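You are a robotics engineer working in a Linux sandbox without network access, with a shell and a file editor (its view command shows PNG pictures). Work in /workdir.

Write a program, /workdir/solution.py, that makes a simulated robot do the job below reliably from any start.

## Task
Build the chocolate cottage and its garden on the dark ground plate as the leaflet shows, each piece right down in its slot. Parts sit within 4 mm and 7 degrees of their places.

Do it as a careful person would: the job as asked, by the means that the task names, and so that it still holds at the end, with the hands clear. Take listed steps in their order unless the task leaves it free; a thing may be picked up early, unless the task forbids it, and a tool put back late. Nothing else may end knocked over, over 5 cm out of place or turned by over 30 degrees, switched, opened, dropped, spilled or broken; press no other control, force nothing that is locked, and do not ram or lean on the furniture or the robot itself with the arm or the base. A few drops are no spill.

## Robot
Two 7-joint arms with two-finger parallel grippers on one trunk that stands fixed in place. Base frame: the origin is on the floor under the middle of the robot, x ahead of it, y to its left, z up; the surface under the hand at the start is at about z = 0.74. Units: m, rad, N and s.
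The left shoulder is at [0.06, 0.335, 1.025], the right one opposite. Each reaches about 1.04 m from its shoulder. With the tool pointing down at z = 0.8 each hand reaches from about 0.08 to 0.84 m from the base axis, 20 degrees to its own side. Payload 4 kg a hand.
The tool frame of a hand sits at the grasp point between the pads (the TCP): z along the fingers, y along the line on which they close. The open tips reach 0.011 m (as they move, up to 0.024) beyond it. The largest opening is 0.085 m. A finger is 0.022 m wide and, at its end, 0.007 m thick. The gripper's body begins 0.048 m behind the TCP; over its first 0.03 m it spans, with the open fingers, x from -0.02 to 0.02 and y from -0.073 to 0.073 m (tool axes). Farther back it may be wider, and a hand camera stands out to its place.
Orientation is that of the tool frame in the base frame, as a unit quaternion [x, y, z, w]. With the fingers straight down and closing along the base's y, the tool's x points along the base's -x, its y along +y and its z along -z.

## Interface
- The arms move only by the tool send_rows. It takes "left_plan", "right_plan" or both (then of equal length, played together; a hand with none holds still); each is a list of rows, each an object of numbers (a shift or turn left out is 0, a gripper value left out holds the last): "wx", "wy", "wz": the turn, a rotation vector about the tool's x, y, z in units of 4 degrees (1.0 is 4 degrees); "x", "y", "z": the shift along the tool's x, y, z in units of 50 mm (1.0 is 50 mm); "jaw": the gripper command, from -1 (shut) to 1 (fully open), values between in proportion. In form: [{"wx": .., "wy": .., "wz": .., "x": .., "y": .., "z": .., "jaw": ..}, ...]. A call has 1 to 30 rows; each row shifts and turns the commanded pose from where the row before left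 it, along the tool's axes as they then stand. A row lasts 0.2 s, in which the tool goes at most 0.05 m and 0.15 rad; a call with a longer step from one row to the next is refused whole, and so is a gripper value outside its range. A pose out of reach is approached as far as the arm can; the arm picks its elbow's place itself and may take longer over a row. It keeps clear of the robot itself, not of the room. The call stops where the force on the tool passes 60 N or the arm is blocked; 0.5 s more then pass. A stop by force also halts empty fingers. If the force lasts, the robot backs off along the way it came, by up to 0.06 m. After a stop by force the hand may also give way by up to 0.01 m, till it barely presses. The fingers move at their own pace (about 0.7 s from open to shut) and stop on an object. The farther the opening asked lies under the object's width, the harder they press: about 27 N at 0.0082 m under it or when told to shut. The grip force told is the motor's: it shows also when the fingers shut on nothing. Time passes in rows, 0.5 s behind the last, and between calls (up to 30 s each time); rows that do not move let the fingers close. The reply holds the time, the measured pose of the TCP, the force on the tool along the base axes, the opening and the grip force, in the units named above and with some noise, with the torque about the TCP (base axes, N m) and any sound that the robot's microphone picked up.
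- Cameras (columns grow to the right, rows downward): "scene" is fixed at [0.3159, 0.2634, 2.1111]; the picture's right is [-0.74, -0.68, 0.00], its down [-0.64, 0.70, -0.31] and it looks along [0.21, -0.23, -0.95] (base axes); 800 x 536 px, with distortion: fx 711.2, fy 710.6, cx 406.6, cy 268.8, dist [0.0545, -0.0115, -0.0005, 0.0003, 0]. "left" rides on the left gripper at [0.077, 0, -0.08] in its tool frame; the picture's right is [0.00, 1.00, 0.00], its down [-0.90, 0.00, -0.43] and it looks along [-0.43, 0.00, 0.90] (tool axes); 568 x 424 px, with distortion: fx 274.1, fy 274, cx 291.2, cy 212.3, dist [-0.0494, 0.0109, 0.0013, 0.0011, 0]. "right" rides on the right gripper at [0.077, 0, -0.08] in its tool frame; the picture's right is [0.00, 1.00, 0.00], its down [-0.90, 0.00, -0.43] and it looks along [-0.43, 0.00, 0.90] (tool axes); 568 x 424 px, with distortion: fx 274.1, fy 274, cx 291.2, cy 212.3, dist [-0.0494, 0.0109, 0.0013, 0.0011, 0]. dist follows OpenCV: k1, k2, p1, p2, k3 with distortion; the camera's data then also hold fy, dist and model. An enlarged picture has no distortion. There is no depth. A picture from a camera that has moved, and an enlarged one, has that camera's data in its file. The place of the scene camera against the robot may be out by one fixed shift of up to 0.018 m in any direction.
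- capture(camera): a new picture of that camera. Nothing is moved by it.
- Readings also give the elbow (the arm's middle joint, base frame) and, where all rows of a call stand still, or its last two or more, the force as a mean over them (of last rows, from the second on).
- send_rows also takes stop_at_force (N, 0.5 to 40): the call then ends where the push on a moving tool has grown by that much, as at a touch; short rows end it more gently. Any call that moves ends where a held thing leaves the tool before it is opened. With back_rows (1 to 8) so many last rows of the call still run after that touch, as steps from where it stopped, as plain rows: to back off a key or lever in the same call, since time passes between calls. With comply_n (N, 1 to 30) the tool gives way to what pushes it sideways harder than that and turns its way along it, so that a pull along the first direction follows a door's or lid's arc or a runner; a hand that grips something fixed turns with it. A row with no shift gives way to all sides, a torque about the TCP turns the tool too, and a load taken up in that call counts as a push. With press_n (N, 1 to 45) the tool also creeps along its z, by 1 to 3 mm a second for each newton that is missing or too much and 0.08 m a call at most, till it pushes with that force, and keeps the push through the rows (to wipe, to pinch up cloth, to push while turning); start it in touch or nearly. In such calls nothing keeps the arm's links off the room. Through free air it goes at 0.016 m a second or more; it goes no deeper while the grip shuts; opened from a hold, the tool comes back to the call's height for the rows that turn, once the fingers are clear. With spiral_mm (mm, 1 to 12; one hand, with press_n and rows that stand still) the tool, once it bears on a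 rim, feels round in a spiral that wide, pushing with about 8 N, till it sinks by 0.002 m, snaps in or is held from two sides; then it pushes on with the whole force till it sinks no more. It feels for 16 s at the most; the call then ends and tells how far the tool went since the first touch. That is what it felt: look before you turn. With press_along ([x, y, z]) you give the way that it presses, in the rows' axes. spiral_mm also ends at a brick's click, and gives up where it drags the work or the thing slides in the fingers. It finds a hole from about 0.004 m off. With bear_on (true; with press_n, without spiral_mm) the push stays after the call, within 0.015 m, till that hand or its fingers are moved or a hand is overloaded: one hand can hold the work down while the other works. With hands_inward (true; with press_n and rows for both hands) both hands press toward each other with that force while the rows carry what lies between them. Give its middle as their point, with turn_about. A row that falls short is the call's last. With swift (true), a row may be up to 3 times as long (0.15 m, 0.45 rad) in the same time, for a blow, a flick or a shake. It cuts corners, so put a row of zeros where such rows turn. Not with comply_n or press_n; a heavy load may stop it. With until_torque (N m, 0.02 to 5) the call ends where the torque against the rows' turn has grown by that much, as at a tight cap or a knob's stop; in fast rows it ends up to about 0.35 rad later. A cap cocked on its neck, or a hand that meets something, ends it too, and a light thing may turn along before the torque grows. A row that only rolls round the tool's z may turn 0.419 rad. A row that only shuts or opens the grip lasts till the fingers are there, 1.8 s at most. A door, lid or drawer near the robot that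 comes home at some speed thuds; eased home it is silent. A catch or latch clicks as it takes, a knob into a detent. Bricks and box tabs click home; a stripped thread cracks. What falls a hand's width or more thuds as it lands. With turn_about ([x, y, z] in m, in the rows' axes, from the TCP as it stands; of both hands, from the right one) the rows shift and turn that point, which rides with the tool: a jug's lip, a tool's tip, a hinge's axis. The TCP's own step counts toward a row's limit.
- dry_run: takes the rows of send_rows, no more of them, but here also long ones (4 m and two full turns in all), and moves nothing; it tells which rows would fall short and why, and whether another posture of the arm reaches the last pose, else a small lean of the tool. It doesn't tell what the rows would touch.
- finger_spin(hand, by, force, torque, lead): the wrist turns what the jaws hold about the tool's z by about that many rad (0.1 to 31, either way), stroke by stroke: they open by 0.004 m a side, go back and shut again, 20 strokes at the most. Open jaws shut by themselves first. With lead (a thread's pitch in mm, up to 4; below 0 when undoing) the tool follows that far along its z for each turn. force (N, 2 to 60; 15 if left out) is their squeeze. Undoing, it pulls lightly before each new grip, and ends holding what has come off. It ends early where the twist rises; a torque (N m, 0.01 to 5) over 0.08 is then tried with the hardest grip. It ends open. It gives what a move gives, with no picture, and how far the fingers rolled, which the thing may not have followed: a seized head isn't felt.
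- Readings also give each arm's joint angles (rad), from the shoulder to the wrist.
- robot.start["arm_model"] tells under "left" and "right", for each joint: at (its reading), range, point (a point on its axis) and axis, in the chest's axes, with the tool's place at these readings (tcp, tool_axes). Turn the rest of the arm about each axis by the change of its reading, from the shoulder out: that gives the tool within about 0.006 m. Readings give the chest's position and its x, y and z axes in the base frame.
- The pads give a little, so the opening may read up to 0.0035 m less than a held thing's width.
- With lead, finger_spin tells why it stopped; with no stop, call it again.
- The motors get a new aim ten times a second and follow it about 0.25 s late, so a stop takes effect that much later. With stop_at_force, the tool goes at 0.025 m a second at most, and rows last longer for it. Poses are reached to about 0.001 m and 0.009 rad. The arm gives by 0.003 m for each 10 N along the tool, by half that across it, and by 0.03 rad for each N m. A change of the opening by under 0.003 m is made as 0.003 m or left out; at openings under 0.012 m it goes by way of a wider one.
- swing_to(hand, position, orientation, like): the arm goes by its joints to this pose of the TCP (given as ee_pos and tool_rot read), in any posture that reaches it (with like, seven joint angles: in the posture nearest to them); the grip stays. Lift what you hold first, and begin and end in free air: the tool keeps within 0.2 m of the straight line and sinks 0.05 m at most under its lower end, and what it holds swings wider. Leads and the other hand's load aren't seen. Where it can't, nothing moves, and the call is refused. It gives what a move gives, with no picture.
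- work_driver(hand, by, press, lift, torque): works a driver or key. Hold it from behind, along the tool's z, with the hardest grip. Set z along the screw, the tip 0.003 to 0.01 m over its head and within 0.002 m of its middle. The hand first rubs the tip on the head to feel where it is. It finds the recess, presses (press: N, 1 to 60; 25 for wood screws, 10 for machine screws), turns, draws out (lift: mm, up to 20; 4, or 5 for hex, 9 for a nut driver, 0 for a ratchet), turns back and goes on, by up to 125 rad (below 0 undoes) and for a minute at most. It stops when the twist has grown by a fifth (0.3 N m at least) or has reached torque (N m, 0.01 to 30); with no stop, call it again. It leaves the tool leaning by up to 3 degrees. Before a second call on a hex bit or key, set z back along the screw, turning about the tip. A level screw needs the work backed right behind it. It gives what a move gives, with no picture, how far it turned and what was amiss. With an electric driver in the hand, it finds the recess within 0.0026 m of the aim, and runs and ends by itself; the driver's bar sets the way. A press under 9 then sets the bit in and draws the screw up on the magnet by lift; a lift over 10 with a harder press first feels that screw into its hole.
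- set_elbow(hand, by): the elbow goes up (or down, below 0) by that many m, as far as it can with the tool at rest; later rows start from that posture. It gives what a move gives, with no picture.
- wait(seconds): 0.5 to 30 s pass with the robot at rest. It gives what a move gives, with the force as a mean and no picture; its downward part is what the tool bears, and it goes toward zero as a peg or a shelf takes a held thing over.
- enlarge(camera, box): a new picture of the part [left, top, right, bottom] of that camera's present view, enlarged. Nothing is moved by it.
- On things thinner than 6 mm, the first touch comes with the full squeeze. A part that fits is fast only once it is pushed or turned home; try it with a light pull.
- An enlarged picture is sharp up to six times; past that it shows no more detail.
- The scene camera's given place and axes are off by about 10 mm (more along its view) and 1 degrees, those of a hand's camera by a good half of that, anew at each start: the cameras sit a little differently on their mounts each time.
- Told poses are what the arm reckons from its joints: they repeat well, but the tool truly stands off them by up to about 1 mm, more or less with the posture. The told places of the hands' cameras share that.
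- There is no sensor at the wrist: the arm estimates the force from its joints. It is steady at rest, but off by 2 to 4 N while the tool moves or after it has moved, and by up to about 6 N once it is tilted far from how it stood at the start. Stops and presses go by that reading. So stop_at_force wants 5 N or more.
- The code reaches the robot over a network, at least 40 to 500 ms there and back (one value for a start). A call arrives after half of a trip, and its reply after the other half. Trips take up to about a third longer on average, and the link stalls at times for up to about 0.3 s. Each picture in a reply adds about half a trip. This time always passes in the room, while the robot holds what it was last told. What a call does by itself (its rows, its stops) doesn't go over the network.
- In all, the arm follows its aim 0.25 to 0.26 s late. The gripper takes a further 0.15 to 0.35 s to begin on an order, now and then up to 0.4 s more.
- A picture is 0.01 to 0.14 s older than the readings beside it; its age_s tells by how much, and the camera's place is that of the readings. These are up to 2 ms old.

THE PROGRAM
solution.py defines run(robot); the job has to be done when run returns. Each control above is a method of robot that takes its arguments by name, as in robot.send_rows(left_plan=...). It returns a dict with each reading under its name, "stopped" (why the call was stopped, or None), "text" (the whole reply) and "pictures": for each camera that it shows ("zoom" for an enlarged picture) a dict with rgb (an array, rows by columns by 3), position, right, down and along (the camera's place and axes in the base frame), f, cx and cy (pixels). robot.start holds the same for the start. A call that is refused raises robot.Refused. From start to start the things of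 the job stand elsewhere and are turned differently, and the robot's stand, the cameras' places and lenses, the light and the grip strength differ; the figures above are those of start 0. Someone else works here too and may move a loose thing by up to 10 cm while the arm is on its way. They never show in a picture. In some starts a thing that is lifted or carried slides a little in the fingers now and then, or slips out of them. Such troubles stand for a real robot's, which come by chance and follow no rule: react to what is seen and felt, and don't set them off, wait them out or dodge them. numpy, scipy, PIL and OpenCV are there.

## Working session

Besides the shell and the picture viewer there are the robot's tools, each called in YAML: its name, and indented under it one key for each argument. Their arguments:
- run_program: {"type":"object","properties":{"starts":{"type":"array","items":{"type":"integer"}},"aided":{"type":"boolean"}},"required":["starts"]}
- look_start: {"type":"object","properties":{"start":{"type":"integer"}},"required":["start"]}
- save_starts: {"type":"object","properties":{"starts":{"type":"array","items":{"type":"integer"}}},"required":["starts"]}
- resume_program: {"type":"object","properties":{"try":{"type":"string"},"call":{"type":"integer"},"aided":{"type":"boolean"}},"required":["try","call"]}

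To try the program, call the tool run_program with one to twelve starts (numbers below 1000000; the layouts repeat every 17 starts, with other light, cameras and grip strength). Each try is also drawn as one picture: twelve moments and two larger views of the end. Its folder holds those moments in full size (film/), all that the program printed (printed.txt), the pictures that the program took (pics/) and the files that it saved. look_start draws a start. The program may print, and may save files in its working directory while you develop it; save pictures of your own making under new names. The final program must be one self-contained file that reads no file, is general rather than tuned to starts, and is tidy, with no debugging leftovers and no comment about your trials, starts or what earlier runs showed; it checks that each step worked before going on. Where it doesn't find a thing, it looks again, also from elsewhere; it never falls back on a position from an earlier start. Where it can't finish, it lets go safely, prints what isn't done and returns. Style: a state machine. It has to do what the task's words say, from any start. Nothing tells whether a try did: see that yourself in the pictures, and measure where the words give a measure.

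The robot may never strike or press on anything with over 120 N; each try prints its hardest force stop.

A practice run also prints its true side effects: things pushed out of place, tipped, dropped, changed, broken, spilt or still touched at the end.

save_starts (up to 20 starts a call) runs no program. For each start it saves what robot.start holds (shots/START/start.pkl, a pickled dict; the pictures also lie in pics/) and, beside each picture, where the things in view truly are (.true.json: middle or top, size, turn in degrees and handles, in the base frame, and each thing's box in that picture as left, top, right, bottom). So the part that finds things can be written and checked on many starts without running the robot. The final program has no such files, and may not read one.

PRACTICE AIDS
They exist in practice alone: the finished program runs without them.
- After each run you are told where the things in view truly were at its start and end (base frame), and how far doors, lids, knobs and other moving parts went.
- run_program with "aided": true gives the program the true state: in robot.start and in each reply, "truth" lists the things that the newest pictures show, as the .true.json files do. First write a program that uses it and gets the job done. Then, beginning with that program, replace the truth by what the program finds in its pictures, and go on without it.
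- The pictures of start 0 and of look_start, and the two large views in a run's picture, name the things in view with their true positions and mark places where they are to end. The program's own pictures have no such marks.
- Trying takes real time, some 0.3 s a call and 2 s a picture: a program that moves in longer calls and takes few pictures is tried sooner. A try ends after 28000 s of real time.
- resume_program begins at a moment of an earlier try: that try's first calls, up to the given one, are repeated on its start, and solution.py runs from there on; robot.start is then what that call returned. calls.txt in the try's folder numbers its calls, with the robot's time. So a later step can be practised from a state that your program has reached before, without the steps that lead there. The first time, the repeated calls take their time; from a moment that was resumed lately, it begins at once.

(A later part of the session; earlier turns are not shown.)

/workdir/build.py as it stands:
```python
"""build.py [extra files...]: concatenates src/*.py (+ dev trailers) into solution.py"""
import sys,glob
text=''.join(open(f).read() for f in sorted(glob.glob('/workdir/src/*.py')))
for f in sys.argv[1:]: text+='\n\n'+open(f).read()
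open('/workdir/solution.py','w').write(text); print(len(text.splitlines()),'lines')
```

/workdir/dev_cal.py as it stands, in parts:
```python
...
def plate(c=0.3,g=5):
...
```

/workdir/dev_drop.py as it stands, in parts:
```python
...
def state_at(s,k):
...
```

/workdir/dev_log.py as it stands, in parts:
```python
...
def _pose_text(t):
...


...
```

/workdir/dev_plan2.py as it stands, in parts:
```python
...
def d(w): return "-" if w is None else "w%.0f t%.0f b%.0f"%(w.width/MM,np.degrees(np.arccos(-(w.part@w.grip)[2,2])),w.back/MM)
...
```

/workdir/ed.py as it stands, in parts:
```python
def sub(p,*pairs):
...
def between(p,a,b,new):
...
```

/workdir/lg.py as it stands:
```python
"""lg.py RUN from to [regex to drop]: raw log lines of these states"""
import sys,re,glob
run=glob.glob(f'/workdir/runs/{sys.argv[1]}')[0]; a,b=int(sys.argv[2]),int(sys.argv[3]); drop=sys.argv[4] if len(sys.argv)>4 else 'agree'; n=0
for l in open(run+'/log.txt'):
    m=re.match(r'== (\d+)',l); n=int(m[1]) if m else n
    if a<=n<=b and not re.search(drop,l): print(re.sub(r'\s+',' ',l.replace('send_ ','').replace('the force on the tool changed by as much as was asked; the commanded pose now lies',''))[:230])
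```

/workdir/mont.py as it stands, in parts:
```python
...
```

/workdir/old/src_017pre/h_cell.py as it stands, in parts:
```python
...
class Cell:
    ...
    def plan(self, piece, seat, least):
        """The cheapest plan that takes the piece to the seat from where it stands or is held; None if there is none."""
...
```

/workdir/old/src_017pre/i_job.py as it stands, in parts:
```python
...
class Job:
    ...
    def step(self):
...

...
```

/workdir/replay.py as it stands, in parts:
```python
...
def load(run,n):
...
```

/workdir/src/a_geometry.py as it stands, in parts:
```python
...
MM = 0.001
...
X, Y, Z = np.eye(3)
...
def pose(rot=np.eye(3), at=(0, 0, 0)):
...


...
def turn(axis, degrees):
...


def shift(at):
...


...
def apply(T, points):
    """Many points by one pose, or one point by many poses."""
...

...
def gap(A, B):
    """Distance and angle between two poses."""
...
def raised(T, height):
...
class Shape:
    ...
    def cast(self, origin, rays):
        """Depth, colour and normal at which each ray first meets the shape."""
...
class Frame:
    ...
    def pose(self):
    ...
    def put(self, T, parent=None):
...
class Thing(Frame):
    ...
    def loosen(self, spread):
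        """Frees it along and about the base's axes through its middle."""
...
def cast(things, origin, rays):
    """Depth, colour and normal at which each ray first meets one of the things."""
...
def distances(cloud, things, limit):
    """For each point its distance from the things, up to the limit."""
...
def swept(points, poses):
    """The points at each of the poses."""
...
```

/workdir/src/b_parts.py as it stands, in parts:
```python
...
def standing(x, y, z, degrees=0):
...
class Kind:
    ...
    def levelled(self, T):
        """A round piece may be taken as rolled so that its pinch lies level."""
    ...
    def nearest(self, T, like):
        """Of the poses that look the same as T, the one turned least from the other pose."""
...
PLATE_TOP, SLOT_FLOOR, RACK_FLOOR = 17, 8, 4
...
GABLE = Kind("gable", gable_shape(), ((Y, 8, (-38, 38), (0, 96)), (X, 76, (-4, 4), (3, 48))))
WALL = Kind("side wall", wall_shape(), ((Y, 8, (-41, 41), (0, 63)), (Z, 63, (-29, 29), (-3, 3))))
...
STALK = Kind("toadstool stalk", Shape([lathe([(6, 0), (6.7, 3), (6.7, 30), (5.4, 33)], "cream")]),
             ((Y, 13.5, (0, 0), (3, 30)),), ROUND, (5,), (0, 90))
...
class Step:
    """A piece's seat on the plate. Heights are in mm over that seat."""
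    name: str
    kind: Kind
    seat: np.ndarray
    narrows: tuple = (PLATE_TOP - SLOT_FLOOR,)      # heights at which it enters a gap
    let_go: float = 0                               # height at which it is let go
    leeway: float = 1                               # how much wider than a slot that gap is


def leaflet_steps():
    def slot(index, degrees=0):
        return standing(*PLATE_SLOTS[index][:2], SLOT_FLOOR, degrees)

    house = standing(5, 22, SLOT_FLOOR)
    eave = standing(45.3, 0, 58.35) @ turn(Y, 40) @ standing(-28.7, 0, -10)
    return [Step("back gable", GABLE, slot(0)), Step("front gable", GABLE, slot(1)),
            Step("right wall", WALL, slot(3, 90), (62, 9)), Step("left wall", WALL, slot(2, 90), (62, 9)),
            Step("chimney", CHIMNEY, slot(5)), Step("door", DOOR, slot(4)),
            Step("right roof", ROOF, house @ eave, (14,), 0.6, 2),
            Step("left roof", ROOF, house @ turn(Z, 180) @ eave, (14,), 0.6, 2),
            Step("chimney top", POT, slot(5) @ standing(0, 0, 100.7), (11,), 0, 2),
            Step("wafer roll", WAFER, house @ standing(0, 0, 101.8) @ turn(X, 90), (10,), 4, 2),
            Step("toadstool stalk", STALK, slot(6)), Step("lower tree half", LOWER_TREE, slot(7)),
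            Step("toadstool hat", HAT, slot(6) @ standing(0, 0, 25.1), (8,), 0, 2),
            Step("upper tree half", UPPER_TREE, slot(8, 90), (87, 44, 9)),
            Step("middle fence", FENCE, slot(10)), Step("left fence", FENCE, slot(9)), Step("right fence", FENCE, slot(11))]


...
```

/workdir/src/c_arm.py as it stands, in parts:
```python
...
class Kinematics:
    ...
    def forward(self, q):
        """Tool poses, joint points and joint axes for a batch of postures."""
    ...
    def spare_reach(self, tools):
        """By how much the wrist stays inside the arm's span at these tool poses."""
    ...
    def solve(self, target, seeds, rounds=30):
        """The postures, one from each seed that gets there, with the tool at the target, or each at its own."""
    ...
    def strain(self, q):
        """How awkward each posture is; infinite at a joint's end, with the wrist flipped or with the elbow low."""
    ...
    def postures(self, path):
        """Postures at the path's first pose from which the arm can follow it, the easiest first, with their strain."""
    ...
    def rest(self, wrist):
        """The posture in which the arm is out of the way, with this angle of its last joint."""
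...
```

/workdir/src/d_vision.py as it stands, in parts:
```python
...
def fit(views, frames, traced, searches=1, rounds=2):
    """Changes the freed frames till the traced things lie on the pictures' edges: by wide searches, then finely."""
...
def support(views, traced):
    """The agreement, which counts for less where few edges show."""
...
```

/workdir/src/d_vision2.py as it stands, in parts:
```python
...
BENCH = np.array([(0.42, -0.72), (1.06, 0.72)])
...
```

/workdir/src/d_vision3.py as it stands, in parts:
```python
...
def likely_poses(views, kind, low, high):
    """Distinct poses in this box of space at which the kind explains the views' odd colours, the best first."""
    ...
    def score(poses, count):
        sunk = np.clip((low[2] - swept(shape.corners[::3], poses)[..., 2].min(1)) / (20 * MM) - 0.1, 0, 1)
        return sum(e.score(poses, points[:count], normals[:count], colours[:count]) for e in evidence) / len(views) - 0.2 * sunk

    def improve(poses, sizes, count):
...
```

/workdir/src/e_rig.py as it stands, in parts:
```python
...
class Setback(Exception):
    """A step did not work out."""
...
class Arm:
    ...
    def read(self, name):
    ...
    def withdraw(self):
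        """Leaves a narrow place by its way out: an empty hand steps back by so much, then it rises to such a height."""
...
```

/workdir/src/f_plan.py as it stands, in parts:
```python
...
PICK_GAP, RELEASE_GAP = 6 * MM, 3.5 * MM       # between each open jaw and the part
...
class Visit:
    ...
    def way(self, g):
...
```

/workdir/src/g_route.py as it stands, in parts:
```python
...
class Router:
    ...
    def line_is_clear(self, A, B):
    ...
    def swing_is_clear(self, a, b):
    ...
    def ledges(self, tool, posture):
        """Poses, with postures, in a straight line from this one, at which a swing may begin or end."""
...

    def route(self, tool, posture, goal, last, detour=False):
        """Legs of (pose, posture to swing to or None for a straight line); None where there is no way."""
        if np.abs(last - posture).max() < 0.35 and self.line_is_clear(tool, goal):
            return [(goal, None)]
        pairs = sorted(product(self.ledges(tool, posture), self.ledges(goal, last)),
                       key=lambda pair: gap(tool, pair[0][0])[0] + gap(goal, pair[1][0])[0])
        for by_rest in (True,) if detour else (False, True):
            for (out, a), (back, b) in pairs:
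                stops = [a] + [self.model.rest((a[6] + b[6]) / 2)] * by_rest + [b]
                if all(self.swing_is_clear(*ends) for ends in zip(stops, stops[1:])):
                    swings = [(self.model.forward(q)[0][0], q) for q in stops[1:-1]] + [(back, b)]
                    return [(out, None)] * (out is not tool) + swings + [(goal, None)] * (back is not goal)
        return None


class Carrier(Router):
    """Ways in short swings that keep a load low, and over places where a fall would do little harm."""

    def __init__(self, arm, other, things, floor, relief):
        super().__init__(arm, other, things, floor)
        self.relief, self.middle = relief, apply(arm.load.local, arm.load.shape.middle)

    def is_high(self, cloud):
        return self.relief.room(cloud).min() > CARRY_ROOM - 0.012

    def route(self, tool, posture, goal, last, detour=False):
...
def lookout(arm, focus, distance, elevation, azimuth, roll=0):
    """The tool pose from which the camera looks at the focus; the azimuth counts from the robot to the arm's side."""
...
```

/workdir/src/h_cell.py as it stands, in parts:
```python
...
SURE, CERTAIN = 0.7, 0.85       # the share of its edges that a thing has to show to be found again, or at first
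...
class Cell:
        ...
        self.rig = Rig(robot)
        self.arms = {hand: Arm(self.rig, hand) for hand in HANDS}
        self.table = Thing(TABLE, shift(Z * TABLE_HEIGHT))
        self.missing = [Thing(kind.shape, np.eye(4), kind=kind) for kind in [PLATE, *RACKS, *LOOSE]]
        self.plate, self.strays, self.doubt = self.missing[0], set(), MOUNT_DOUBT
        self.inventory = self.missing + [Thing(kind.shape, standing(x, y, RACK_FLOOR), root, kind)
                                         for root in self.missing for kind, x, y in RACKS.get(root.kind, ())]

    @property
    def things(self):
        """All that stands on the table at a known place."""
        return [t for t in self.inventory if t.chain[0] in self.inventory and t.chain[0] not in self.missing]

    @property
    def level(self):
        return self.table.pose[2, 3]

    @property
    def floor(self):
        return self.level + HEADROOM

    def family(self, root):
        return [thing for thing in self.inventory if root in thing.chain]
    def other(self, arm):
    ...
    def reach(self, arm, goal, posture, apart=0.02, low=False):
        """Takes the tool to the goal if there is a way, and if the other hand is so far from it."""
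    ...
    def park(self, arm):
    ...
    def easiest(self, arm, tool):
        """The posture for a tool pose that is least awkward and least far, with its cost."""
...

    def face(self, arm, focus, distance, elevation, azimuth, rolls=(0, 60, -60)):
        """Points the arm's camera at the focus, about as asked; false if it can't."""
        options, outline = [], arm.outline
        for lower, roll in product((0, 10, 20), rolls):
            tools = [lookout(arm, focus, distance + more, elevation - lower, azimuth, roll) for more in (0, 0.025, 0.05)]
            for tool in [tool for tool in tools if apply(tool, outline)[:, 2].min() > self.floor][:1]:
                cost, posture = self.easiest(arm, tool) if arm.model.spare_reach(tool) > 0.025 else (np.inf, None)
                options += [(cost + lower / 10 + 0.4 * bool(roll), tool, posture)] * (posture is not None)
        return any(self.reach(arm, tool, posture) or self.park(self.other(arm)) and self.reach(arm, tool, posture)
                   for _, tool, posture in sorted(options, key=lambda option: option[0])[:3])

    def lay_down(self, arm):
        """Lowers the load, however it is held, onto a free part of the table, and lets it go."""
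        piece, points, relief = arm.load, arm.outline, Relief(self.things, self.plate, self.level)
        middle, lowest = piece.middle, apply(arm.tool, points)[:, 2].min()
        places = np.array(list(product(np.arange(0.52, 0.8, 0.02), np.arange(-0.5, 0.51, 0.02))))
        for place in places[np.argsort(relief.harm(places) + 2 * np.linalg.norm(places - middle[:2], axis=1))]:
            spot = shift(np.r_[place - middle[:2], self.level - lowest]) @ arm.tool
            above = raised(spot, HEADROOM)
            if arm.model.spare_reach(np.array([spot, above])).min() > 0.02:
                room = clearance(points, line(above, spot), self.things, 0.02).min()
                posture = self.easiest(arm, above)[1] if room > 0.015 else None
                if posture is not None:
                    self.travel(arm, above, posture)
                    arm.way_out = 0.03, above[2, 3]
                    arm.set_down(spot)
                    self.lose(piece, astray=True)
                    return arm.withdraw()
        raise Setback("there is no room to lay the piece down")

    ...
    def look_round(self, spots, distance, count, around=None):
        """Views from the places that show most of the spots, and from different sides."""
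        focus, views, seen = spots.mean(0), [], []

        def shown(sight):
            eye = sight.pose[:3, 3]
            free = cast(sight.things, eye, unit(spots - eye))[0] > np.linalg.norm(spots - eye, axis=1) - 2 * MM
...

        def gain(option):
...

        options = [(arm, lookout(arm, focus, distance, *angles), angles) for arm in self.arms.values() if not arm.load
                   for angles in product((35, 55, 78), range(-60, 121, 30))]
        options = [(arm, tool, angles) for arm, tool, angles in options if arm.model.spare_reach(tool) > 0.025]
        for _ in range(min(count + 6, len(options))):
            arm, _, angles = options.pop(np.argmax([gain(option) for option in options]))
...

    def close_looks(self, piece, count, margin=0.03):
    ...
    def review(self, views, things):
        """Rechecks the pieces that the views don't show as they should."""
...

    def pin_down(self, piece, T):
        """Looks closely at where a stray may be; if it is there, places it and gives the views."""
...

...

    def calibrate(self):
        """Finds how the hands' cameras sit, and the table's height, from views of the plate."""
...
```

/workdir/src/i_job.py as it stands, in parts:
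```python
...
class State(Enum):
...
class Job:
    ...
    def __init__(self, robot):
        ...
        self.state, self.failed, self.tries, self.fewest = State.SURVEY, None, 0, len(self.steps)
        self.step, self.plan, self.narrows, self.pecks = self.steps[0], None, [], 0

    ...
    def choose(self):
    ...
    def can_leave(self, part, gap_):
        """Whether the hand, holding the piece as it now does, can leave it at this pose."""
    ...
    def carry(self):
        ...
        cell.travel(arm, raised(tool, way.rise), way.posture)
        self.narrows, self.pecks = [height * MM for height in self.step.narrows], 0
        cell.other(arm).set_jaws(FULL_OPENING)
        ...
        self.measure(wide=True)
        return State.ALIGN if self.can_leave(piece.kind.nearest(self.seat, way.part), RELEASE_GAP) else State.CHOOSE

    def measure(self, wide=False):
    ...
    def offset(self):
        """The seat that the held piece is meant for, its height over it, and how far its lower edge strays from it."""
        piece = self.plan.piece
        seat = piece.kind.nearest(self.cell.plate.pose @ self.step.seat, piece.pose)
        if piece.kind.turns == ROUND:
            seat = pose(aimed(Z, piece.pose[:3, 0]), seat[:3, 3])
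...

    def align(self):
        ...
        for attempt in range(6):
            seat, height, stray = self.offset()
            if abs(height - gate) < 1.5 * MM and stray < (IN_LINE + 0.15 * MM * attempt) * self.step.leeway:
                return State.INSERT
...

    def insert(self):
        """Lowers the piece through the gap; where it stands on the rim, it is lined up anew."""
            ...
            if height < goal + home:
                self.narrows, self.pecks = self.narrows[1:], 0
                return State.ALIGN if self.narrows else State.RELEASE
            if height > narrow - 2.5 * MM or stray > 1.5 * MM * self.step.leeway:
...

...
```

View /workdir/v/m.png

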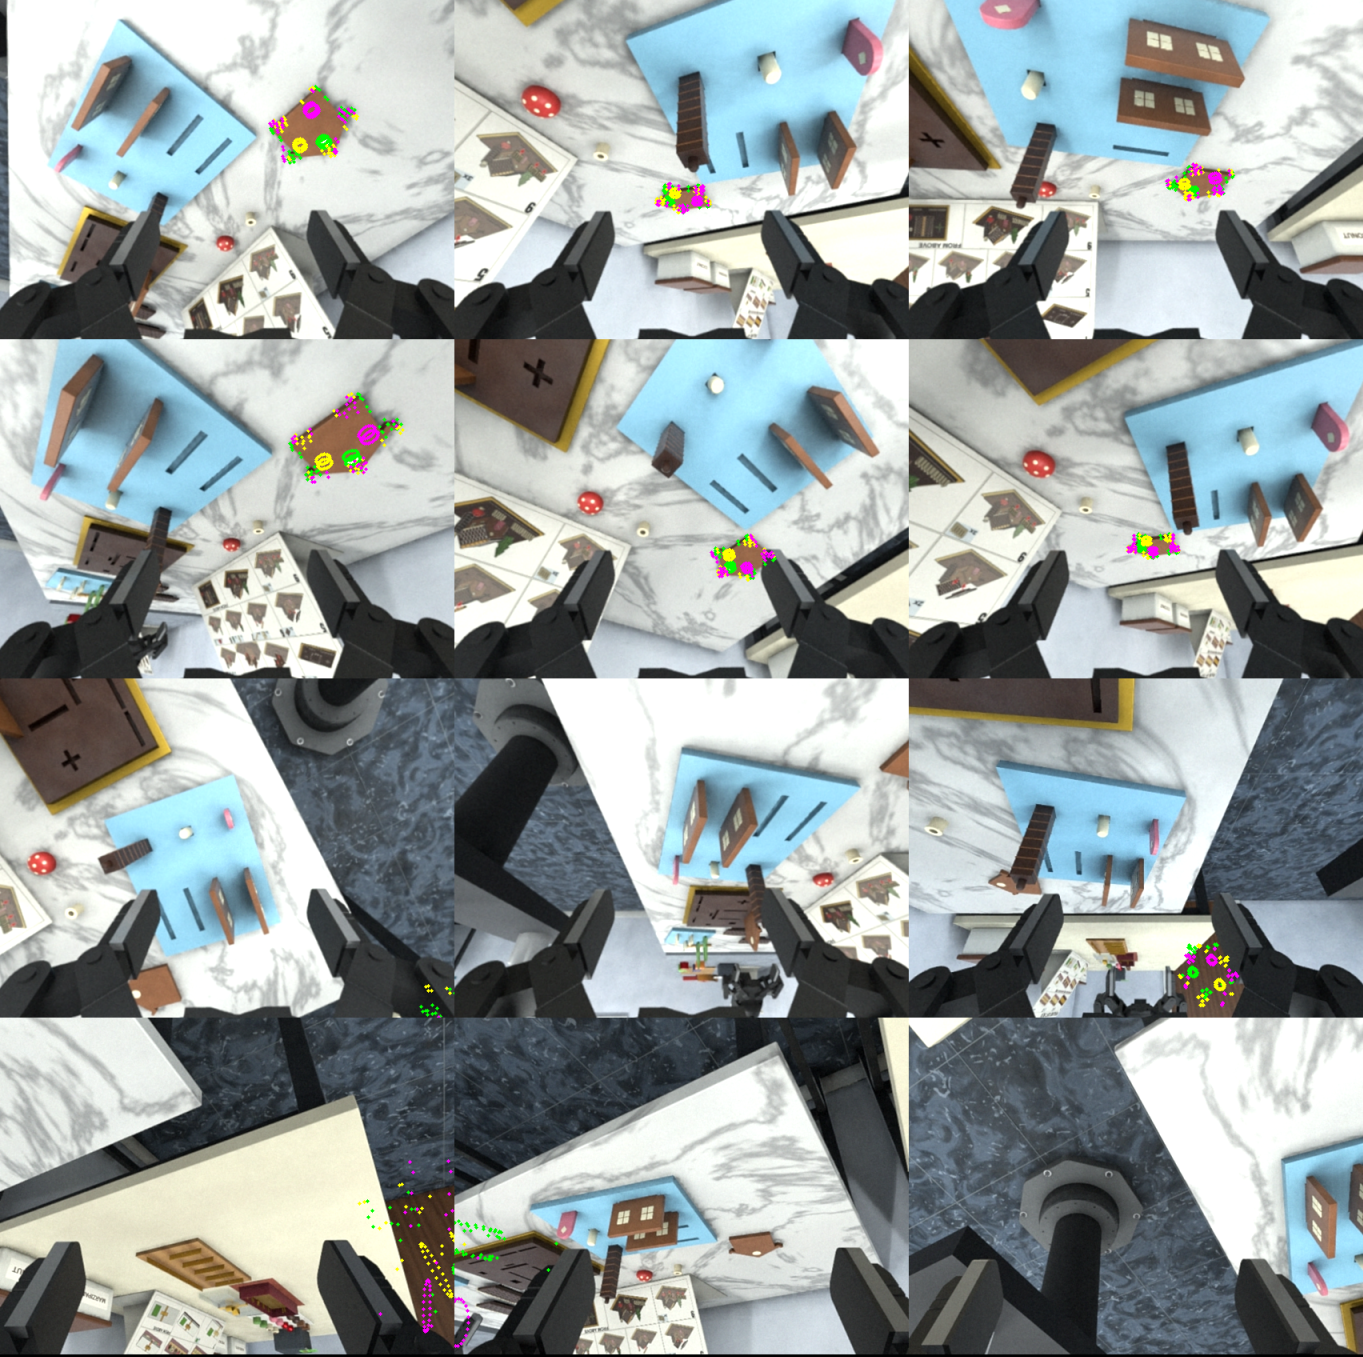

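```bash
cd /workdir && cp -r src old/src_017 && cat > /tmp/e1.py <<'E'
import sys; sys.path.insert(0,'/workdir')
from ed import *
# --- router: halving of long swings
between('g_route.py','    def route(self, tool, posture, goal, last, detour=False):\n        """Legs of','\n\nclass Carrier','''    def swings(self, postures, halvings):
        """The postures by which the arm swings through these, where need be with a stop halfway; or None."""
        stops = []
        for a, b in zip(postures, postures[1:]):
            part = [b] if self.swing_is_clear(a, b) else None
            if halvings and not part:
                tools = self.model.forward([a, (a + b) / 2, b])[0]
                half = pose(tools[1, :3, :3], tools[::2, :3, 3].mean(0))
                half = raised(half, max(self.floor + 0.02 - apply(half, self.envelope)[:, 2].min(), 0))
                for q in self.model.solve(half, (a + b) / 2):
                    part = self.swings([a, q, b], halvings - 1) if np.isfinite(self.model.strain(q)[0]) else None
            if not part:
                return None
            stops += part
        return stops

    def route(self, tool, posture, goal, last, detour=False):
        """Legs of (pose, posture to swing to or None for a straight line); None where there is no way."""
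        if np.abs(last - posture).max() < 0.35 and self.line_is_clear(tool, goal):
            return [(goal, None)]
        pairs = sorted(product(self.ledges(tool, posture), self.ledges(goal, last)),
                       key=lambda pair: gap(tool, pair[0][0])[0] + gap(goal, pair[1][0])[0])
        for by_rest, halvings in [(False, 0), (False, 2), (True, 2)][2 * detour:]:
            for (out, a), (back, b) in pairs:
                stops = self.swings([a] + [self.model.rest((a[6] + b[6]) / 2)] * by_rest + [b], halvings)
                if stops:
                    swings = [(self.model.forward(q)[0][0], q) for q in stops[:-1]] + [(back, b)]
                    return [(out, None)] * (out is not tool) + swings + [(goal, None)] * (back is not goal)
        return None
''')
# --- outlooks
between('h_cell.py','    def face(self','    def lay_down','''    def outlook(self, arm, focus, distance, *angles):
        """A list of the nearest tool pose, from this distance on, that looks at the focus from high enough and in reach."""
        tools = np.array([lookout(arm, focus, distance + more, *angles) for more in np.arange(0, 0.16, 0.025)])
        return list(tools[(swept(arm.outline, tools)[..., 2].min(1) > self.floor) & (arm.model.spare_reach(tools) > 0.025)][:1])

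    def face(self, arm, focus, distance, elevation, azimuth, rolls=(0, 60, -60)):
        """Points the arm's camera at the focus, about as asked; false if it can't."""
        options = []
        for lower, roll in product((0, 10, 20), rolls):
            for tool in self.outlook(arm, focus, distance, elevation - lower, azimuth, roll):
                cost, posture = self.easiest(arm, tool)
                cost += lower / 10 + 0.4 * bool(roll) + 10 * np.linalg.norm(tool[:3, 3] - focus)
                options += [(cost, tool, posture)] * (posture is not None)
        return any(self.reach(arm, tool, posture) or self.park(self.other(arm)) and self.reach(arm, tool, posture)
                   for _, tool, posture in sorted(options, key=lambda option: option[0])[:3])

''')
sub('h_cell.py',('''        options = [(arm, lookout(arm, focus, distance, *angles), angles) for arm in self.arms.values() if not arm.load
                   for angles in product((35, 55, 78), range(-60, 121, 30))]
        options = [(arm, tool, angles) for arm, tool, angles in options if arm.model.spare_reach(tool) > 0.025]
''','''        options = [(arm, tool, angles) for arm in self.arms.values() if not arm.load
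                   for angles in product((38, 55, 78), range(-60, 121, 30)) for tool in self.outlook(arm, focus, distance, *angles)]
'''))
between('h_cell.py','    def pin_down','    def calibrate','''    def pin_down(self, piece, T, wide):
        """Looks closely at where the wide views hint at a stray; if it rests there, places it and gives the new views."""
        piece.put(T)
        close, span, verdicts = self.close_looks(piece, 3), piece.shape.radius + 0.015, [(0, T)]
        views, low = (close + wide)[:3], np.maximum(piece.middle - span, (-1, -1, self.level))
        for score, T in likely_poses(views, piece.kind, low, piece.middle + span)[:5]:
            piece.put(piece.kind.levelled(T))
            fit(views, [piece.loosen((2, 2, 2, 4, 4, 4))], [piece], searches=2)
            afloat = abs(distances(apply(piece.pose, piece.shape.skin), self.things + [self.table], 0.02).min())
            verdicts.append((support(views, [piece]) + min(2 * score, 0.3) - 30 * max(afloat - 2 * MM, 0), piece.pose))
        share, T = max(verdicts, key=lambda verdict: verdict[0])
        if share < SURE:
            return None
        piece.put(piece.kind.levelled(T))
        under = [base for base in self.things if not base.kind.pinches and np.isfinite(cast([base], piece.middle, -Z[None])[0][0])]
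        piece.put(piece.pose, *under[:1])
        self.missing.remove(piece)
        return close

    def hunt(self, piece):
        """Finds a stray however it lies, beginning where it was last, and makes sure of the pieces near it."""
        last = np.clip(piece.middle[:2], *BENCH + [(0.14, 0.1), (-0.2, -0.1)])
        grounds = sorted(product((0.6, 0.8), np.arange(-0.48, 0.49, 0.24)), key=lambda place: np.linalg.norm(place - last))
        for place in [last, *np.array(grounds)]:
            spots = np.array([(*place + step, self.level + 0.02) for step in product(np.linspace(-0.13, 0.13, 11), repeat=2)])
            views, tried = self.look_round(spots, 0.32, 3), []
            low, high = np.r_[np.maximum(place - 0.2, BENCH[0]), self.level], np.r_[place + 0.2, self.floor]
            for score, T in likely_poses(views, piece.kind, low, high) if len(views) > 1 else ():
                middle = apply(T, piece.shape.middle)
                if score > 0.02 and len(tried) < 3 and all(np.linalg.norm(middle - old) > 0.03 for old in tried):
                    tried.append(middle)
                    close = self.pin_down(piece, T, views)
                    if close is not None:
                        for view in views + close:
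                            view.things.append(piece)
                        near = [thing for thing in self.things if cdist([thing.middle[:2]], [last, middle[:2]]).min() < 0.15]
                        return self.review(views + close, [thing for thing in near if thing is not piece])
        piece.put(shift(np.r_[last, self.level]))
        raise Setback(f"the {piece.kind.name} is not found")

''')
sub('d_vision3.py',('''        return sum(e.score(poses, points[:count], normals[:count], colours[:count]) for e in evidence) / len(views) - 0.2 * sunk
''','''        middles = apply(poses, shape.middle)
        outside = np.linalg.norm(middles - np.clip(middles, low, high), axis=1)
        gains = np.sort([e.score(poses, points[:count], normals[:count], colours[:count]) for e in evidence], axis=0)
        gains[-1] = np.minimum(gains[-1], 3 * gains[-2] + 0.03)      # one view alone does not tell how far a thing is
        return gains.mean(0) - 0.2 * sunk - 5 * outside
'''))
# --- slanted entry of the walls
sub('b_parts.py',('''    leeway: float = 1                               # how much wider than a slot that gap is
''','''    leeway: float = 1                               # how much wider than a slot that gap is
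    slants: tuple = ()                              # poses over which it enters the first gaps, instead of the seat
'''),('''    house = standing(5, 22, SLOT_FLOOR)
''','''    def wall(name, index):
        """It goes between the gables one shoulder after the other, each with room to spare."""
        slants = [slot(index) @ standing(0, aside, 9.6) @ turn(X, 3.5) @ standing(0, 0, -9.6, 90) for aside in (1.5, -1.5)]
        return Step(name, WALL, slot(index, 90), (64.5, 59, 53, 9), slants=tuple(slants))

    house = standing(5, 22, SLOT_FLOOR)
'''),('''            Step("right wall", WALL, slot(3, 90), (62, 9)), Step("left wall", WALL, slot(2, 90), (62, 9)),
''',''),('''Step("front gable", GABLE, slot(1)),
''','''Step("front gable", GABLE, slot(1)), wall("right wall", 3), wall("left wall", 2),
'''))
sub('i_job.py',('self.step, self.plan, self.narrows, self.pecks = self.steps[0], None, [], 0','self.step, self.plan, self.stage, self.pecks = self.steps[0], None, 0, 0'),
('''    @property
    def onward(self):''','''    @property
    def narrows(self):
        """The heights of the gaps that the piece has yet to enter."""
        return [height * MM for height in self.step.narrows[self.stage:]]

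    @property
    def onward(self):'''),
('self.narrows, self.pecks = [height * MM for height in self.step.narrows], 0','self.stage, self.pecks = 0, 0'),
('''        return State.ALIGN if self.can_leave(piece.kind.nearest(self.seat, way.part), RELEASE_GAP) else State.CHOOSE
''','''        return State.ALIGN
'''),
('''        piece = self.plan.piece
        seat = piece.kind.nearest(self.cell.plate.pose @ self.step.seat, piece.pose)
''','''        piece, seats = self.plan.piece, self.step.slants[self.stage:] + (self.step.seat,)
        seat = piece.kind.nearest(self.cell.plate.pose @ seats[0], piece.pose)
'''),
('''            seat, height, stray = self.offset()
            if abs(height - gate)''','''            if not self.can_leave(piece.kind.nearest(self.seat, self.plan.place.part), RELEASE_GAP):
                arm.withdraw()
                return State.CHOOSE
            seat, height, stray = self.offset()
            if abs(height - gate)'''),
('''                self.narrows, self.pecks = self.narrows[1:], 0
''','''                self.stage, self.pecks = self.stage + 1, 0
'''))
E
python3 /tmp/e1.py && grep -n "narrows" src/i_job.py dev_*.py | head -30; sed -i 's/        if not hasattr(a,.way_out.*/        pass\n    if not hasattr(job,"stage"): job.stage=0; job.__dict__.pop("narrows",0)/' replay.py; OMP_NUM_THREADS=1 python3 /tmp/t21.py a | grep route;OMP_NUM_THREADS=1 python3 /tmp/t21.py b | grep route
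```

```text
src/i_job.py:64:    def narrows(self):
src/i_job.py:66:        return [height * MM for height in self.step.narrows[self.stage:]]
src/i_job.py:221:        cell.watch(arm, raised(part, self.narrows[-1] + GATE), path)
src/i_job.py:243:        stray = np.linalg.norm(errors[:, :2], axis=1) / (1 + np.maximum(heights - self.narrows[0], 0) / 0.03)
src/i_job.py:248:        piece, arm, gate = self.plan.piece, self.plan.placer, self.narrows[0] + GATE
src/i_job.py:269:        arm, narrow = self.plan.placer, self.narrows[0]
src/i_job.py:270:        goal = self.narrows[1] + GATE if len(self.narrows) > 1 else self.step.let_go * MM
src/i_job.py:278:                return State.ALIGN if self.narrows else State.RELEASE
  route True
  route True
  route True
  route True
```

```bash
cd /workdir && cat > /tmp/t23.py <<'E'
import sys; A=sys.argv[1:]; sys.argv=['x']
exec(open('/workdir/replay.py').read().split("if __name__")[0])
for run,st in (('017_start10',33),('017_start11',33),('017_start12',43)):
    job,R=load(run,st)
    tr=[t for c,r in R.replies[:R.at] if not isinstance(r,str) for t in r.get('truth') or [] if 'stalk' in t['name']][-1]
    s=[t for t in job.cell.inventory if t.kind is STALK][0]
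    print(run,_pose_text(s),'axis',s.pose[:3,2],np.degrees(np.arctan2(s.pose[1,2],s.pose[0,2])),tr)
E
OMP_NUM_THREADS=1 python3 /tmp/t23.py; python3 lg.py 017_start10 32 32 zzz | cut -c1-150; python3 lg.py 017_start12 42 42 zzz | cut -c1-150
```

```text
017_start10 toadstool stalk [624.3 178.2 758.4] yaw -30.6 tilt 89.7 axis [-0.86  0.51  0.01] 149.42375215392465 {'name': 'toadstool stalk', 'centre': [0.625, 0.178, 0.759], 'size': [0.014, 0.014, 0.033], 'yaw': -121.0, 'tilt': 90, 'foot_top_z': [0.749, 0.768]}
017_start11 toadstool stalk [671.9 206.2 761. ] yaw -86.1 tilt 0.0 axis [-0.  0.  1.] 136.006271123774 {'name': 'toadstool stalk', 'centre': [0.677, 0.206, 0.759], 'size': [0.014, 0.014, 0.033], 'yaw': -43.0, 'tilt': 90, 'foot_top_z': [0.749, 0.768]}
017_start12 toadstool stalk [656.1 236.1 759.2] yaw -42.1 tilt 89.6 axis [-0.74  0.67  0.01] 137.93311878251012 {'name': 'toadstool stalk', 'centre': [0.656, 0.235, 0.759], 'size': [0.014, 0.014, 0.033], 'yaw': -132.0, 'tilt': 90, 'foot_top_z': [0.749, 0.769]}
== 32 SURVEY [right wall] call 171 t 408 cpu 43 
 172 swing l n0 [607.1 209.1 974.3] F [-2. -1. -2.] open 84.8 0.2 t 412 dq 0.04 
 174 swing r n0 [ 399.7 -400.2 1019.7] F [ 1. -1. 0.] open 85.3 0.1 t 416 dq 0.07 
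 175 swing l n0 [564.6 38.3 912.4] F [-1. -0. -2.] open 84.8 0.0 t 424 dq 0.03 
 177 swing l n0 [ 392.8 272.7 1021.5] F [-1. -1. -0.] open 84.8 0.0 t 430 dq 0.03 
 178 l n6 [501.1 252.2 913. ] F [-2. -1. -0.] open 84.8 0.0 t 432 
 180 swing l n0 [513.9 77.9 950.9] F [-2. 1. -2.] open 84.8 0.1 t 439 dq 0.03 
 181 l n3 [557.4 53.7 899.4] F [0. 0. 0.] open 84.8 0.1 t 441 
 183 swing l n0 [ 392.5 267.7 1010.4] F [ 0. -1. -3.] open 84.8 0.0 t 447 dq 0.02 
 184 l n6 [500.3 244.9 899.8] F [-2. -1. -2.] open 84.8 0.1 t 449 
 186 l n3 [450.2 255.3 949.6] F [ 0. -3. -0.] open 84.8 0.0 t 451 
 187 swing l n0 [599.7 237.5 898.8] F [ 0. -2. -0.] open 84.8 0.0 t 463 dq 0.06 
 188 l n2 [649.1 229.8 899.5] F [-0. -1. -1.] open 84.8 0.1 t 464 
 agree toadstool stalk 0.98 n158 pic63 
 agree toadstool stalk 0.94 n158 pic63 
 agree toadstool stalk 0.56 n113 pic63 
 agree house rack 0.96 n416 pic63 [ 0.6 0.2 -0.2 0.1 0. 0.1] [ 0. 0.1 -0.4 0. -0. -0. ] [ 0.6 0.5 -0.5 -0.1 -0. 0.1] [-0.3 -0.4 0.2 0. -0. 0. ] [-0.1 
 agree side wall 0.96 n383 pic63 
 agree side wall 0.99 n170 pic63 
 agree chimney 0.99 n165 pic63 
 agree door 0.99 n206 pic63 
 ground plate [669.2 -73.9 747.6] yaw -92.8 tilt 0.0 
 house rack [641.4 242.6 745.1] yaw -82.9 tilt 0.0 
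 garden rack [ 613.7 -352.1 745.1] yaw -96.6 tilt 0.0 
 roof [ 791.3 -372.2 747.9] yaw -84.0 tilt 0.0 
 roof [ 780.6 -282.1 747.9] yaw -83.4 tilt 0.0 
 wafer roll [ 898.4 -463.8 744.6] yaw 120.2 tilt 90.0 
 toadstool hat [874.5 216.6 748.7] yaw -0.3 tilt 0.0 
 chimney top [967.2 188.1 748.2] yaw -0.7 tilt 0.0 
 side wall [661.4 100.4 751. ] yaw 89.7 tilt 91.7 
 toadstool stalk [624.3 178.2 758.4] yaw -30.6 tilt 89.7 
 level 0.7391292745375007 [ 4.48 1.61 2.23 -0.06 0.5 0.46] [ 5.84 -2.42 4.32 -0.51 0.42 0.04] 
== 42 SURVEY [right wall] call 204 t 474 cpu 54 
 205 swing l n0 [627.6 219.4 975.4] F [ 0. -0. -0.] open 85.0 0.0 t 480 dq 0.06 
 207 l n3 [ 578. 230.4 1024.7] F [ 1. 1. -0.] open 84.6 0.0 t 482 
 208 swing l n0 [662.2 381.6 913.1] F [-0. -0. -1.] open 85.0 0.0 t 487 dq 0.01 
 210 swing l n0 [383.5 254.4 933.6] F [ 1. 1. -0.] open 84.6 0.1 t 495 dq 0.01 
 211 l n5 [510.1 222.8 912.3] F [0. 0. 0.] open 84.6 0.0 t 497 
 213 swing r n0 [ 399.8 -399.6 1020.2] F [ 0. -1. -2.] open 84.6 0.0 t 503 dq 0.07 
 214 swing l n0 [588.5 114.2 901.1] F [ 1. 0. -0.] open 84.6 0.0 t 506 dq 0.04 
 216 l n3 [542.6 133.7 951.2] F [ 1. -2. -2.] open 84.6 0.1 t 507 
 217 l n3 [ 496.5 152.8 1001.1] F [ 1. -1. -1.] open 84.6 0.1 t 508 
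 218 swing l n0 [484.1 306.7 951.2] F [-1. 0. 0.] open 85.0 0.1 t 514 dq 0.01 
 219 l n3 [534.2 302.6 901.1] F [-0. 1. 1.] open 84.6 0.1 t 515 
 221 l n6 [ 422.9 310. 1010.9] F [ 1. -1. -1.] open 85.0 0.0 t 517 
 222 l n3 [ 372.8 314.3 1061.1] F [2. 1. 0.] open 85.0 0.1 t 518 
 223 swing l n0 [680. 284.2 899.2] F [ 1. -0. 0.] open 85.0 0.0 t 530 dq 0.04 
 agree toadstool stalk 0.93 n147 pic74 
 agree toadstool stalk 0.99 n147 pic74 
 agree toadstool stalk 0.51 n87 pic74 
 agree house rack 0.98 n454 pic74 [ 0.2 0.4 -1.2 0. 0. -0. ] [ 0.6 -0.3 -0.9 -0.2 -0. -0. ] [ 0.7 0.2 -0.5 0.1 -0. 0. ] [-0.4 0. 0.3 0.1 0.1 0.1] [ 0.
 agree side wall 0.95 n317 pic74 
 agree side wall 0.98 n239 pic74 
 agree chimney 0.99 n180 pic74 
 agree door 1.00 n209 pic74 
 ground plate [669.3 -32.6 748.5] yaw -94.9 tilt 0.0 
 house rack [682.7 289.2 746. ] yaw -96.3 tilt 0.0 
 garden rack [ 615.3 -348.7 746. ] yaw -82.8 tilt 0.0 
 roof [ 790.2 -338.1 748.8] yaw -93.3 tilt 0.0 
 roof [ 821.9 -243.2 748.8] yaw -102.9 tilt 0.0 
 wafer roll [ 663.2 -499. 745.5] yaw 97.0 tilt 90.0 
 toadstool hat [872.7 179.3 749.6] yaw 1.0 tilt 0.0 
 chimney top [937.3 268.7 749.1] yaw 0.3 tilt 0.0 
 side wall [700.9 135.4 753.2] yaw 112.1 tilt 87.9 
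 toadstool stalk [656.1 236.1 759.2] yaw -42.1 tilt 89.6 
 level 0.7400225826619324 [ 4.03 -0.29 1.02 0.25 -0.39 -0.09] [ 0.97 -0.86 7.22 -0.26 0.27 -0.24] 
```

```bash
cd /workdir && cat dev_drop.py dev_drop2.py dev_plan2.py; ls -la /tmp/drops*.pkl
```

```text
"""dev_drop.py seed count: simulates drops of my own models along straight carries; saves cases (layout, step, pose)"""
import sys,pickle,os
A=sys.argv[1:]; sys.argv=['x']
exec(open('/workdir/dev_plan2.py').read().split("if __name__=='__main__':")[0])
import mujoco
def state_at(s,k):
    job=fresh(s); cell=job.cell
    for st in job.steps[:k]:
        piece=min([x for x in cell.things if x.kind is st.kind and x.parent is not cell.plate],key=lambda x:x.middle[0])
        piece.put(cell.plate.pose@st.seat,cell.plate)
    job.step=job.steps[k]
    piece=min([x for x in cell.things if x.kind is job.step.kind and x.parent is not cell.plate],key=lambda x:x.middle[0])
    return job,piece
def simulate(cell,piece,T,v,w):
    assets=[];geoms=[]
    def mesh(P):
        n=f'm{len(assets)}'; assets.append(f'<mesh name="{n}" vertex="{" ".join("%.5f"%x for x in P.ravel())}"/>'); return n
    for t in cell.things:
        if t is not piece and np.linalg.norm(t.middle-T[:3,3])<0.45:
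            geoms+=[f'<geom type="mesh" mesh="{mesh(apply(t.pose,s.points))}"/>' for s in t.shape.bulk]
    own=''.join(f'<geom type="mesh" mesh="{mesh(s.points)}" density="1200"/>' for s in piece.shape.bulk)
    ex=cell.plate.middle[0]-0.22; q=Rotation.from_matrix(T[:3,:3]).as_quat()[[3,0,1,2]]
    xml=f'''<mujoco><option timestep="0.001" cone="elliptic"><flag multiccd="enable"/></option><default><geom condim="6" friction="0.6 0.002 0.0002" solref="0.005 1"/></default><asset>{"".join(assets)}</asset><worldbody>
    <geom type="box" size="0.4 0.6 0.02" pos="{ex+0.4} 0 0.72"/><geom type="box" size="0.01 0.2 0.2" pos="{cell.plate.middle[0]+0.19} 0 0.9"/>{"".join(geoms)}
    <body pos="{" ".join(map(str,T[:3,3]))}" quat="{" ".join(map(str,q))}"><freejoint/>{own}</body></worldbody></mujoco>'''
    m=mujoco.MjModel.from_xml_string(xml); d=mujoco.MjData(m); d.qvel[:3]=v; d.qvel[3:]=w
    mujoco.mj_step(m,d,2500)
    return pose(Rotation.from_quat(d.qpos[[4,5,6,3]]).as_matrix(),d.qpos[:3].copy())
if __name__=='__main__':
    rng=np.random.default_rng(int(A[0])); cases=[]
    for n in range(int(A[1])):
        s,k=int(rng.integers(17)),n%17; job,piece=state_at(s,k); cell=job.cell; seat=piece.kind.nearest(job.seat,piece.pose)
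        def rise(part,root,least):
            around=[t for t in cell.things if t is not piece and np.linalg.norm(t.middle-part[:3,3])<0.14]+[root]
            return max(least,max(t.corners[:,2].max() for t in around)+0.02-apply(part,piece.shape.corners)[:,2].min())
        a,b=raised(piece.pose,rise(piece.pose,piece.chain[0],0.07)),raised(seat,rise(seat,cell.plate,0.04))
        if rng.random()<0.4: where='lift'; T=blend(raised(piece.pose,0.03),a,rng.random()); v=Z*0.1
        else:
            where='way'; T=blend(a,b,rng.random()); T=raised(T,max(0,0.88-apply(T,piece.shape.corners)[:,2].min())); v=unit(b[:3,3]-a[:3,3])*0.12
        T=T@shift(piece.shape.middle)@twist(np.r_[0,0,0,rng.normal(0,0.1,3)])@shift(-piece.shape.middle)
        E=simulate(cell,piece,T,v+rng.normal(0,0.02,3),rng.normal(0,1.5,3)); cases.append((s,k,where,T,E))
        m0,m1=apply(T,piece.shape.middle),apply(E,piece.shape.middle)
        print(s,job.step.name,where,'from',m0*1000,'moved %.0f'%(np.linalg.norm((m1-m0)[:2])*1000),'z %.0f'%(m1[2]*1000-740),'tilt %.0f'%np.degrees(np.arccos(E[2,2])),flush=True)
    pickle.dump(cases,open(f'/tmp/drops{A[0]}.pkl','wb'))
"""dev_drop2.py seed part parts: plans for the simulated drops"""
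import sys; B=sys.argv[1:]
exec(open('/workdir/dev_drop.py').read().split("if __name__=='__main__':\n    rng")[0])
cases=pickle.load(open(f'/tmp/drops{B[0]}.pkl','rb'))
only=list(map(int,B[3:]))
for n,(s,k,where,T,E) in enumerate(cases):
    if n%int(B[2])!=int(B[1]) or only and n not in only: continue
    job,piece=state_at(s,k); cell=job.cell; piece.put(E); t=time.process_time(); p=None
    for least in (LEAST_ROOM,0):
        p=p or cell.plan(piece,job.seat,least)
        if p: break
    any_=[h for h,a in cell.arms.items() if p is None and cheapest_grip(grips_of(piece.kind).costs,[cell.visit(a,piece,grips_of(piece.kind),0)])[1] is not None]
    print(n,s,job.step.name,piece.middle*1000-(0,0,740),'tilt %.0f'%np.degrees(np.arccos(E[2,2])),f"{p.cost:.1f} {p.picker.hand[0]} {d(p.pick)} {p.placer.hand[0]} {d(p.place)} least {least/MM}" if p else f'NONE {any_}','cpu %.0f'%(time.process_time()-t),flush=True)
"""dev_plan2.py layouts...: plans every step offline"""
import glob,pickle,time,sys
src=open('/workdir/dev_plan.py').read().split("if __name__")[0].replace('[abcef]_*','*'); exec(src)
def fresh(s):
    class Rb: start=globals()['start'](s)
    job=Job(Rb); cell=job.cell; W=[t for t in layout(s) if t.parent is None]
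    for r in list(cell.missing):
        t=[w for w in W if w.kind is r.kind][0]; W.remove(t); r.put(t.pose); cell.missing.remove(r)
    return job
def d(w): return "-" if w is None else "w%.0f t%.0f b%.0f"%(w.width/MM,np.degrees(np.arccos(-(w.part@w.grip)[2,2])),w.back/MM)
if __name__=='__main__':
  for s in map(int,sys.argv[1:]):
    job=fresh(s); cell=job.cell; out=[]
    while job.todo:
        st=job.todo[0]; t=time.process_time()
        try:
            job.choose(); p=job.plan; piece=p.piece
            out.append(f"{st.name[:9]}:{p.cost:.1f}{p.picker.hand[0]}{p.placer.hand[0] if p.meeting else '~' if p.relayed else ''}"+(str(np.round((p.meeting or p.place).part[:3,3]*1000)) if p.meeting or p.relayed else '')+(f'({time.process_time()-t:.0f}s)' if time.process_time()-t>10 else ''))
        except Setback as e:
            out.append(f'{st.name}:NONE'); piece=[x for x in cell.things if x.kind is st.kind and x.parent is not cell.plate][0]
        piece.put(cell.plate.pose@st.seat,cell.plate)
    print(s,' '.join(out),flush=True)
-rw-r--r-- 1 agent agent 56061 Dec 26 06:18 /tmp/drops1.pkl
```

```bash
cd /workdir && cat > dev_drop2.py <<'E'
"""dev_drop2.py seed part parts [cases]: plans for the simulated drops"""
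import sys; B=sys.argv[1:]
exec(open('/workdir/dev_drop.py').read().split("if __name__=='__main__':\n    rng")[0])
cases=pickle.load(open(f'/tmp/drops{B[0]}.pkl','rb'))
only=list(map(int,B[3:]))
for n,(s,k,where,T,E) in enumerate(cases):
    if n%int(B[2])!=int(B[1]) or only and n not in only: continue
    job,piece=state_at(s,k); cell=job.cell; piece.put(piece.kind.levelled(E)); cell.strays.add(piece); t=time.process_time(); out=[]
    at=piece.middle*1000-(0,0,740)
    if at[2]<-10: print(n,'floor'); continue
    for _ in range(4):
        try: job.choose()
        except Setback: out.append('NONE'); break
        p=job.plan; out.append(f"{p.cost:.1f} {p.picker.hand[0]} {d(p.pick)} {p.placer.hand[0]} {d(p.place)}{' RELAY' if p.relayed else ''}")
        if not p.relayed: break
        piece.put(p.place.part)
    print(n,s,job.step.name,at,'tilt %.0f'%np.degrees(np.arccos(E[2,2])),' | '.join(out),'cpu %.0f'%(time.process_time()-t),flush=True)
E
(OMP_NUM_THREADS=1 nice -n 19 python3 dev_drop2.py 1 0 1 > /tmp/drop2.txt 2>&1 &) ; sleep 45; cat /tmp/drop2.txt; python3 build.py dev_log.py
```

```text
0 8 back gable [645.01 225.34  44.04] tilt 81 8.4 r w76 t35 b0 l w8 t45 b0 cpu 31
1 8 front gable [673.82 280.31  16.  ] tilt 90 5.3 l w76 t0 b0 r w8 t30 b0 cpu 5
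2 1 right wall [694.75  38.78  48.5 ] tilt 0 1.1 r w8 t30 b0 r w8 t30 b0 cpu 5
2659 lines
```

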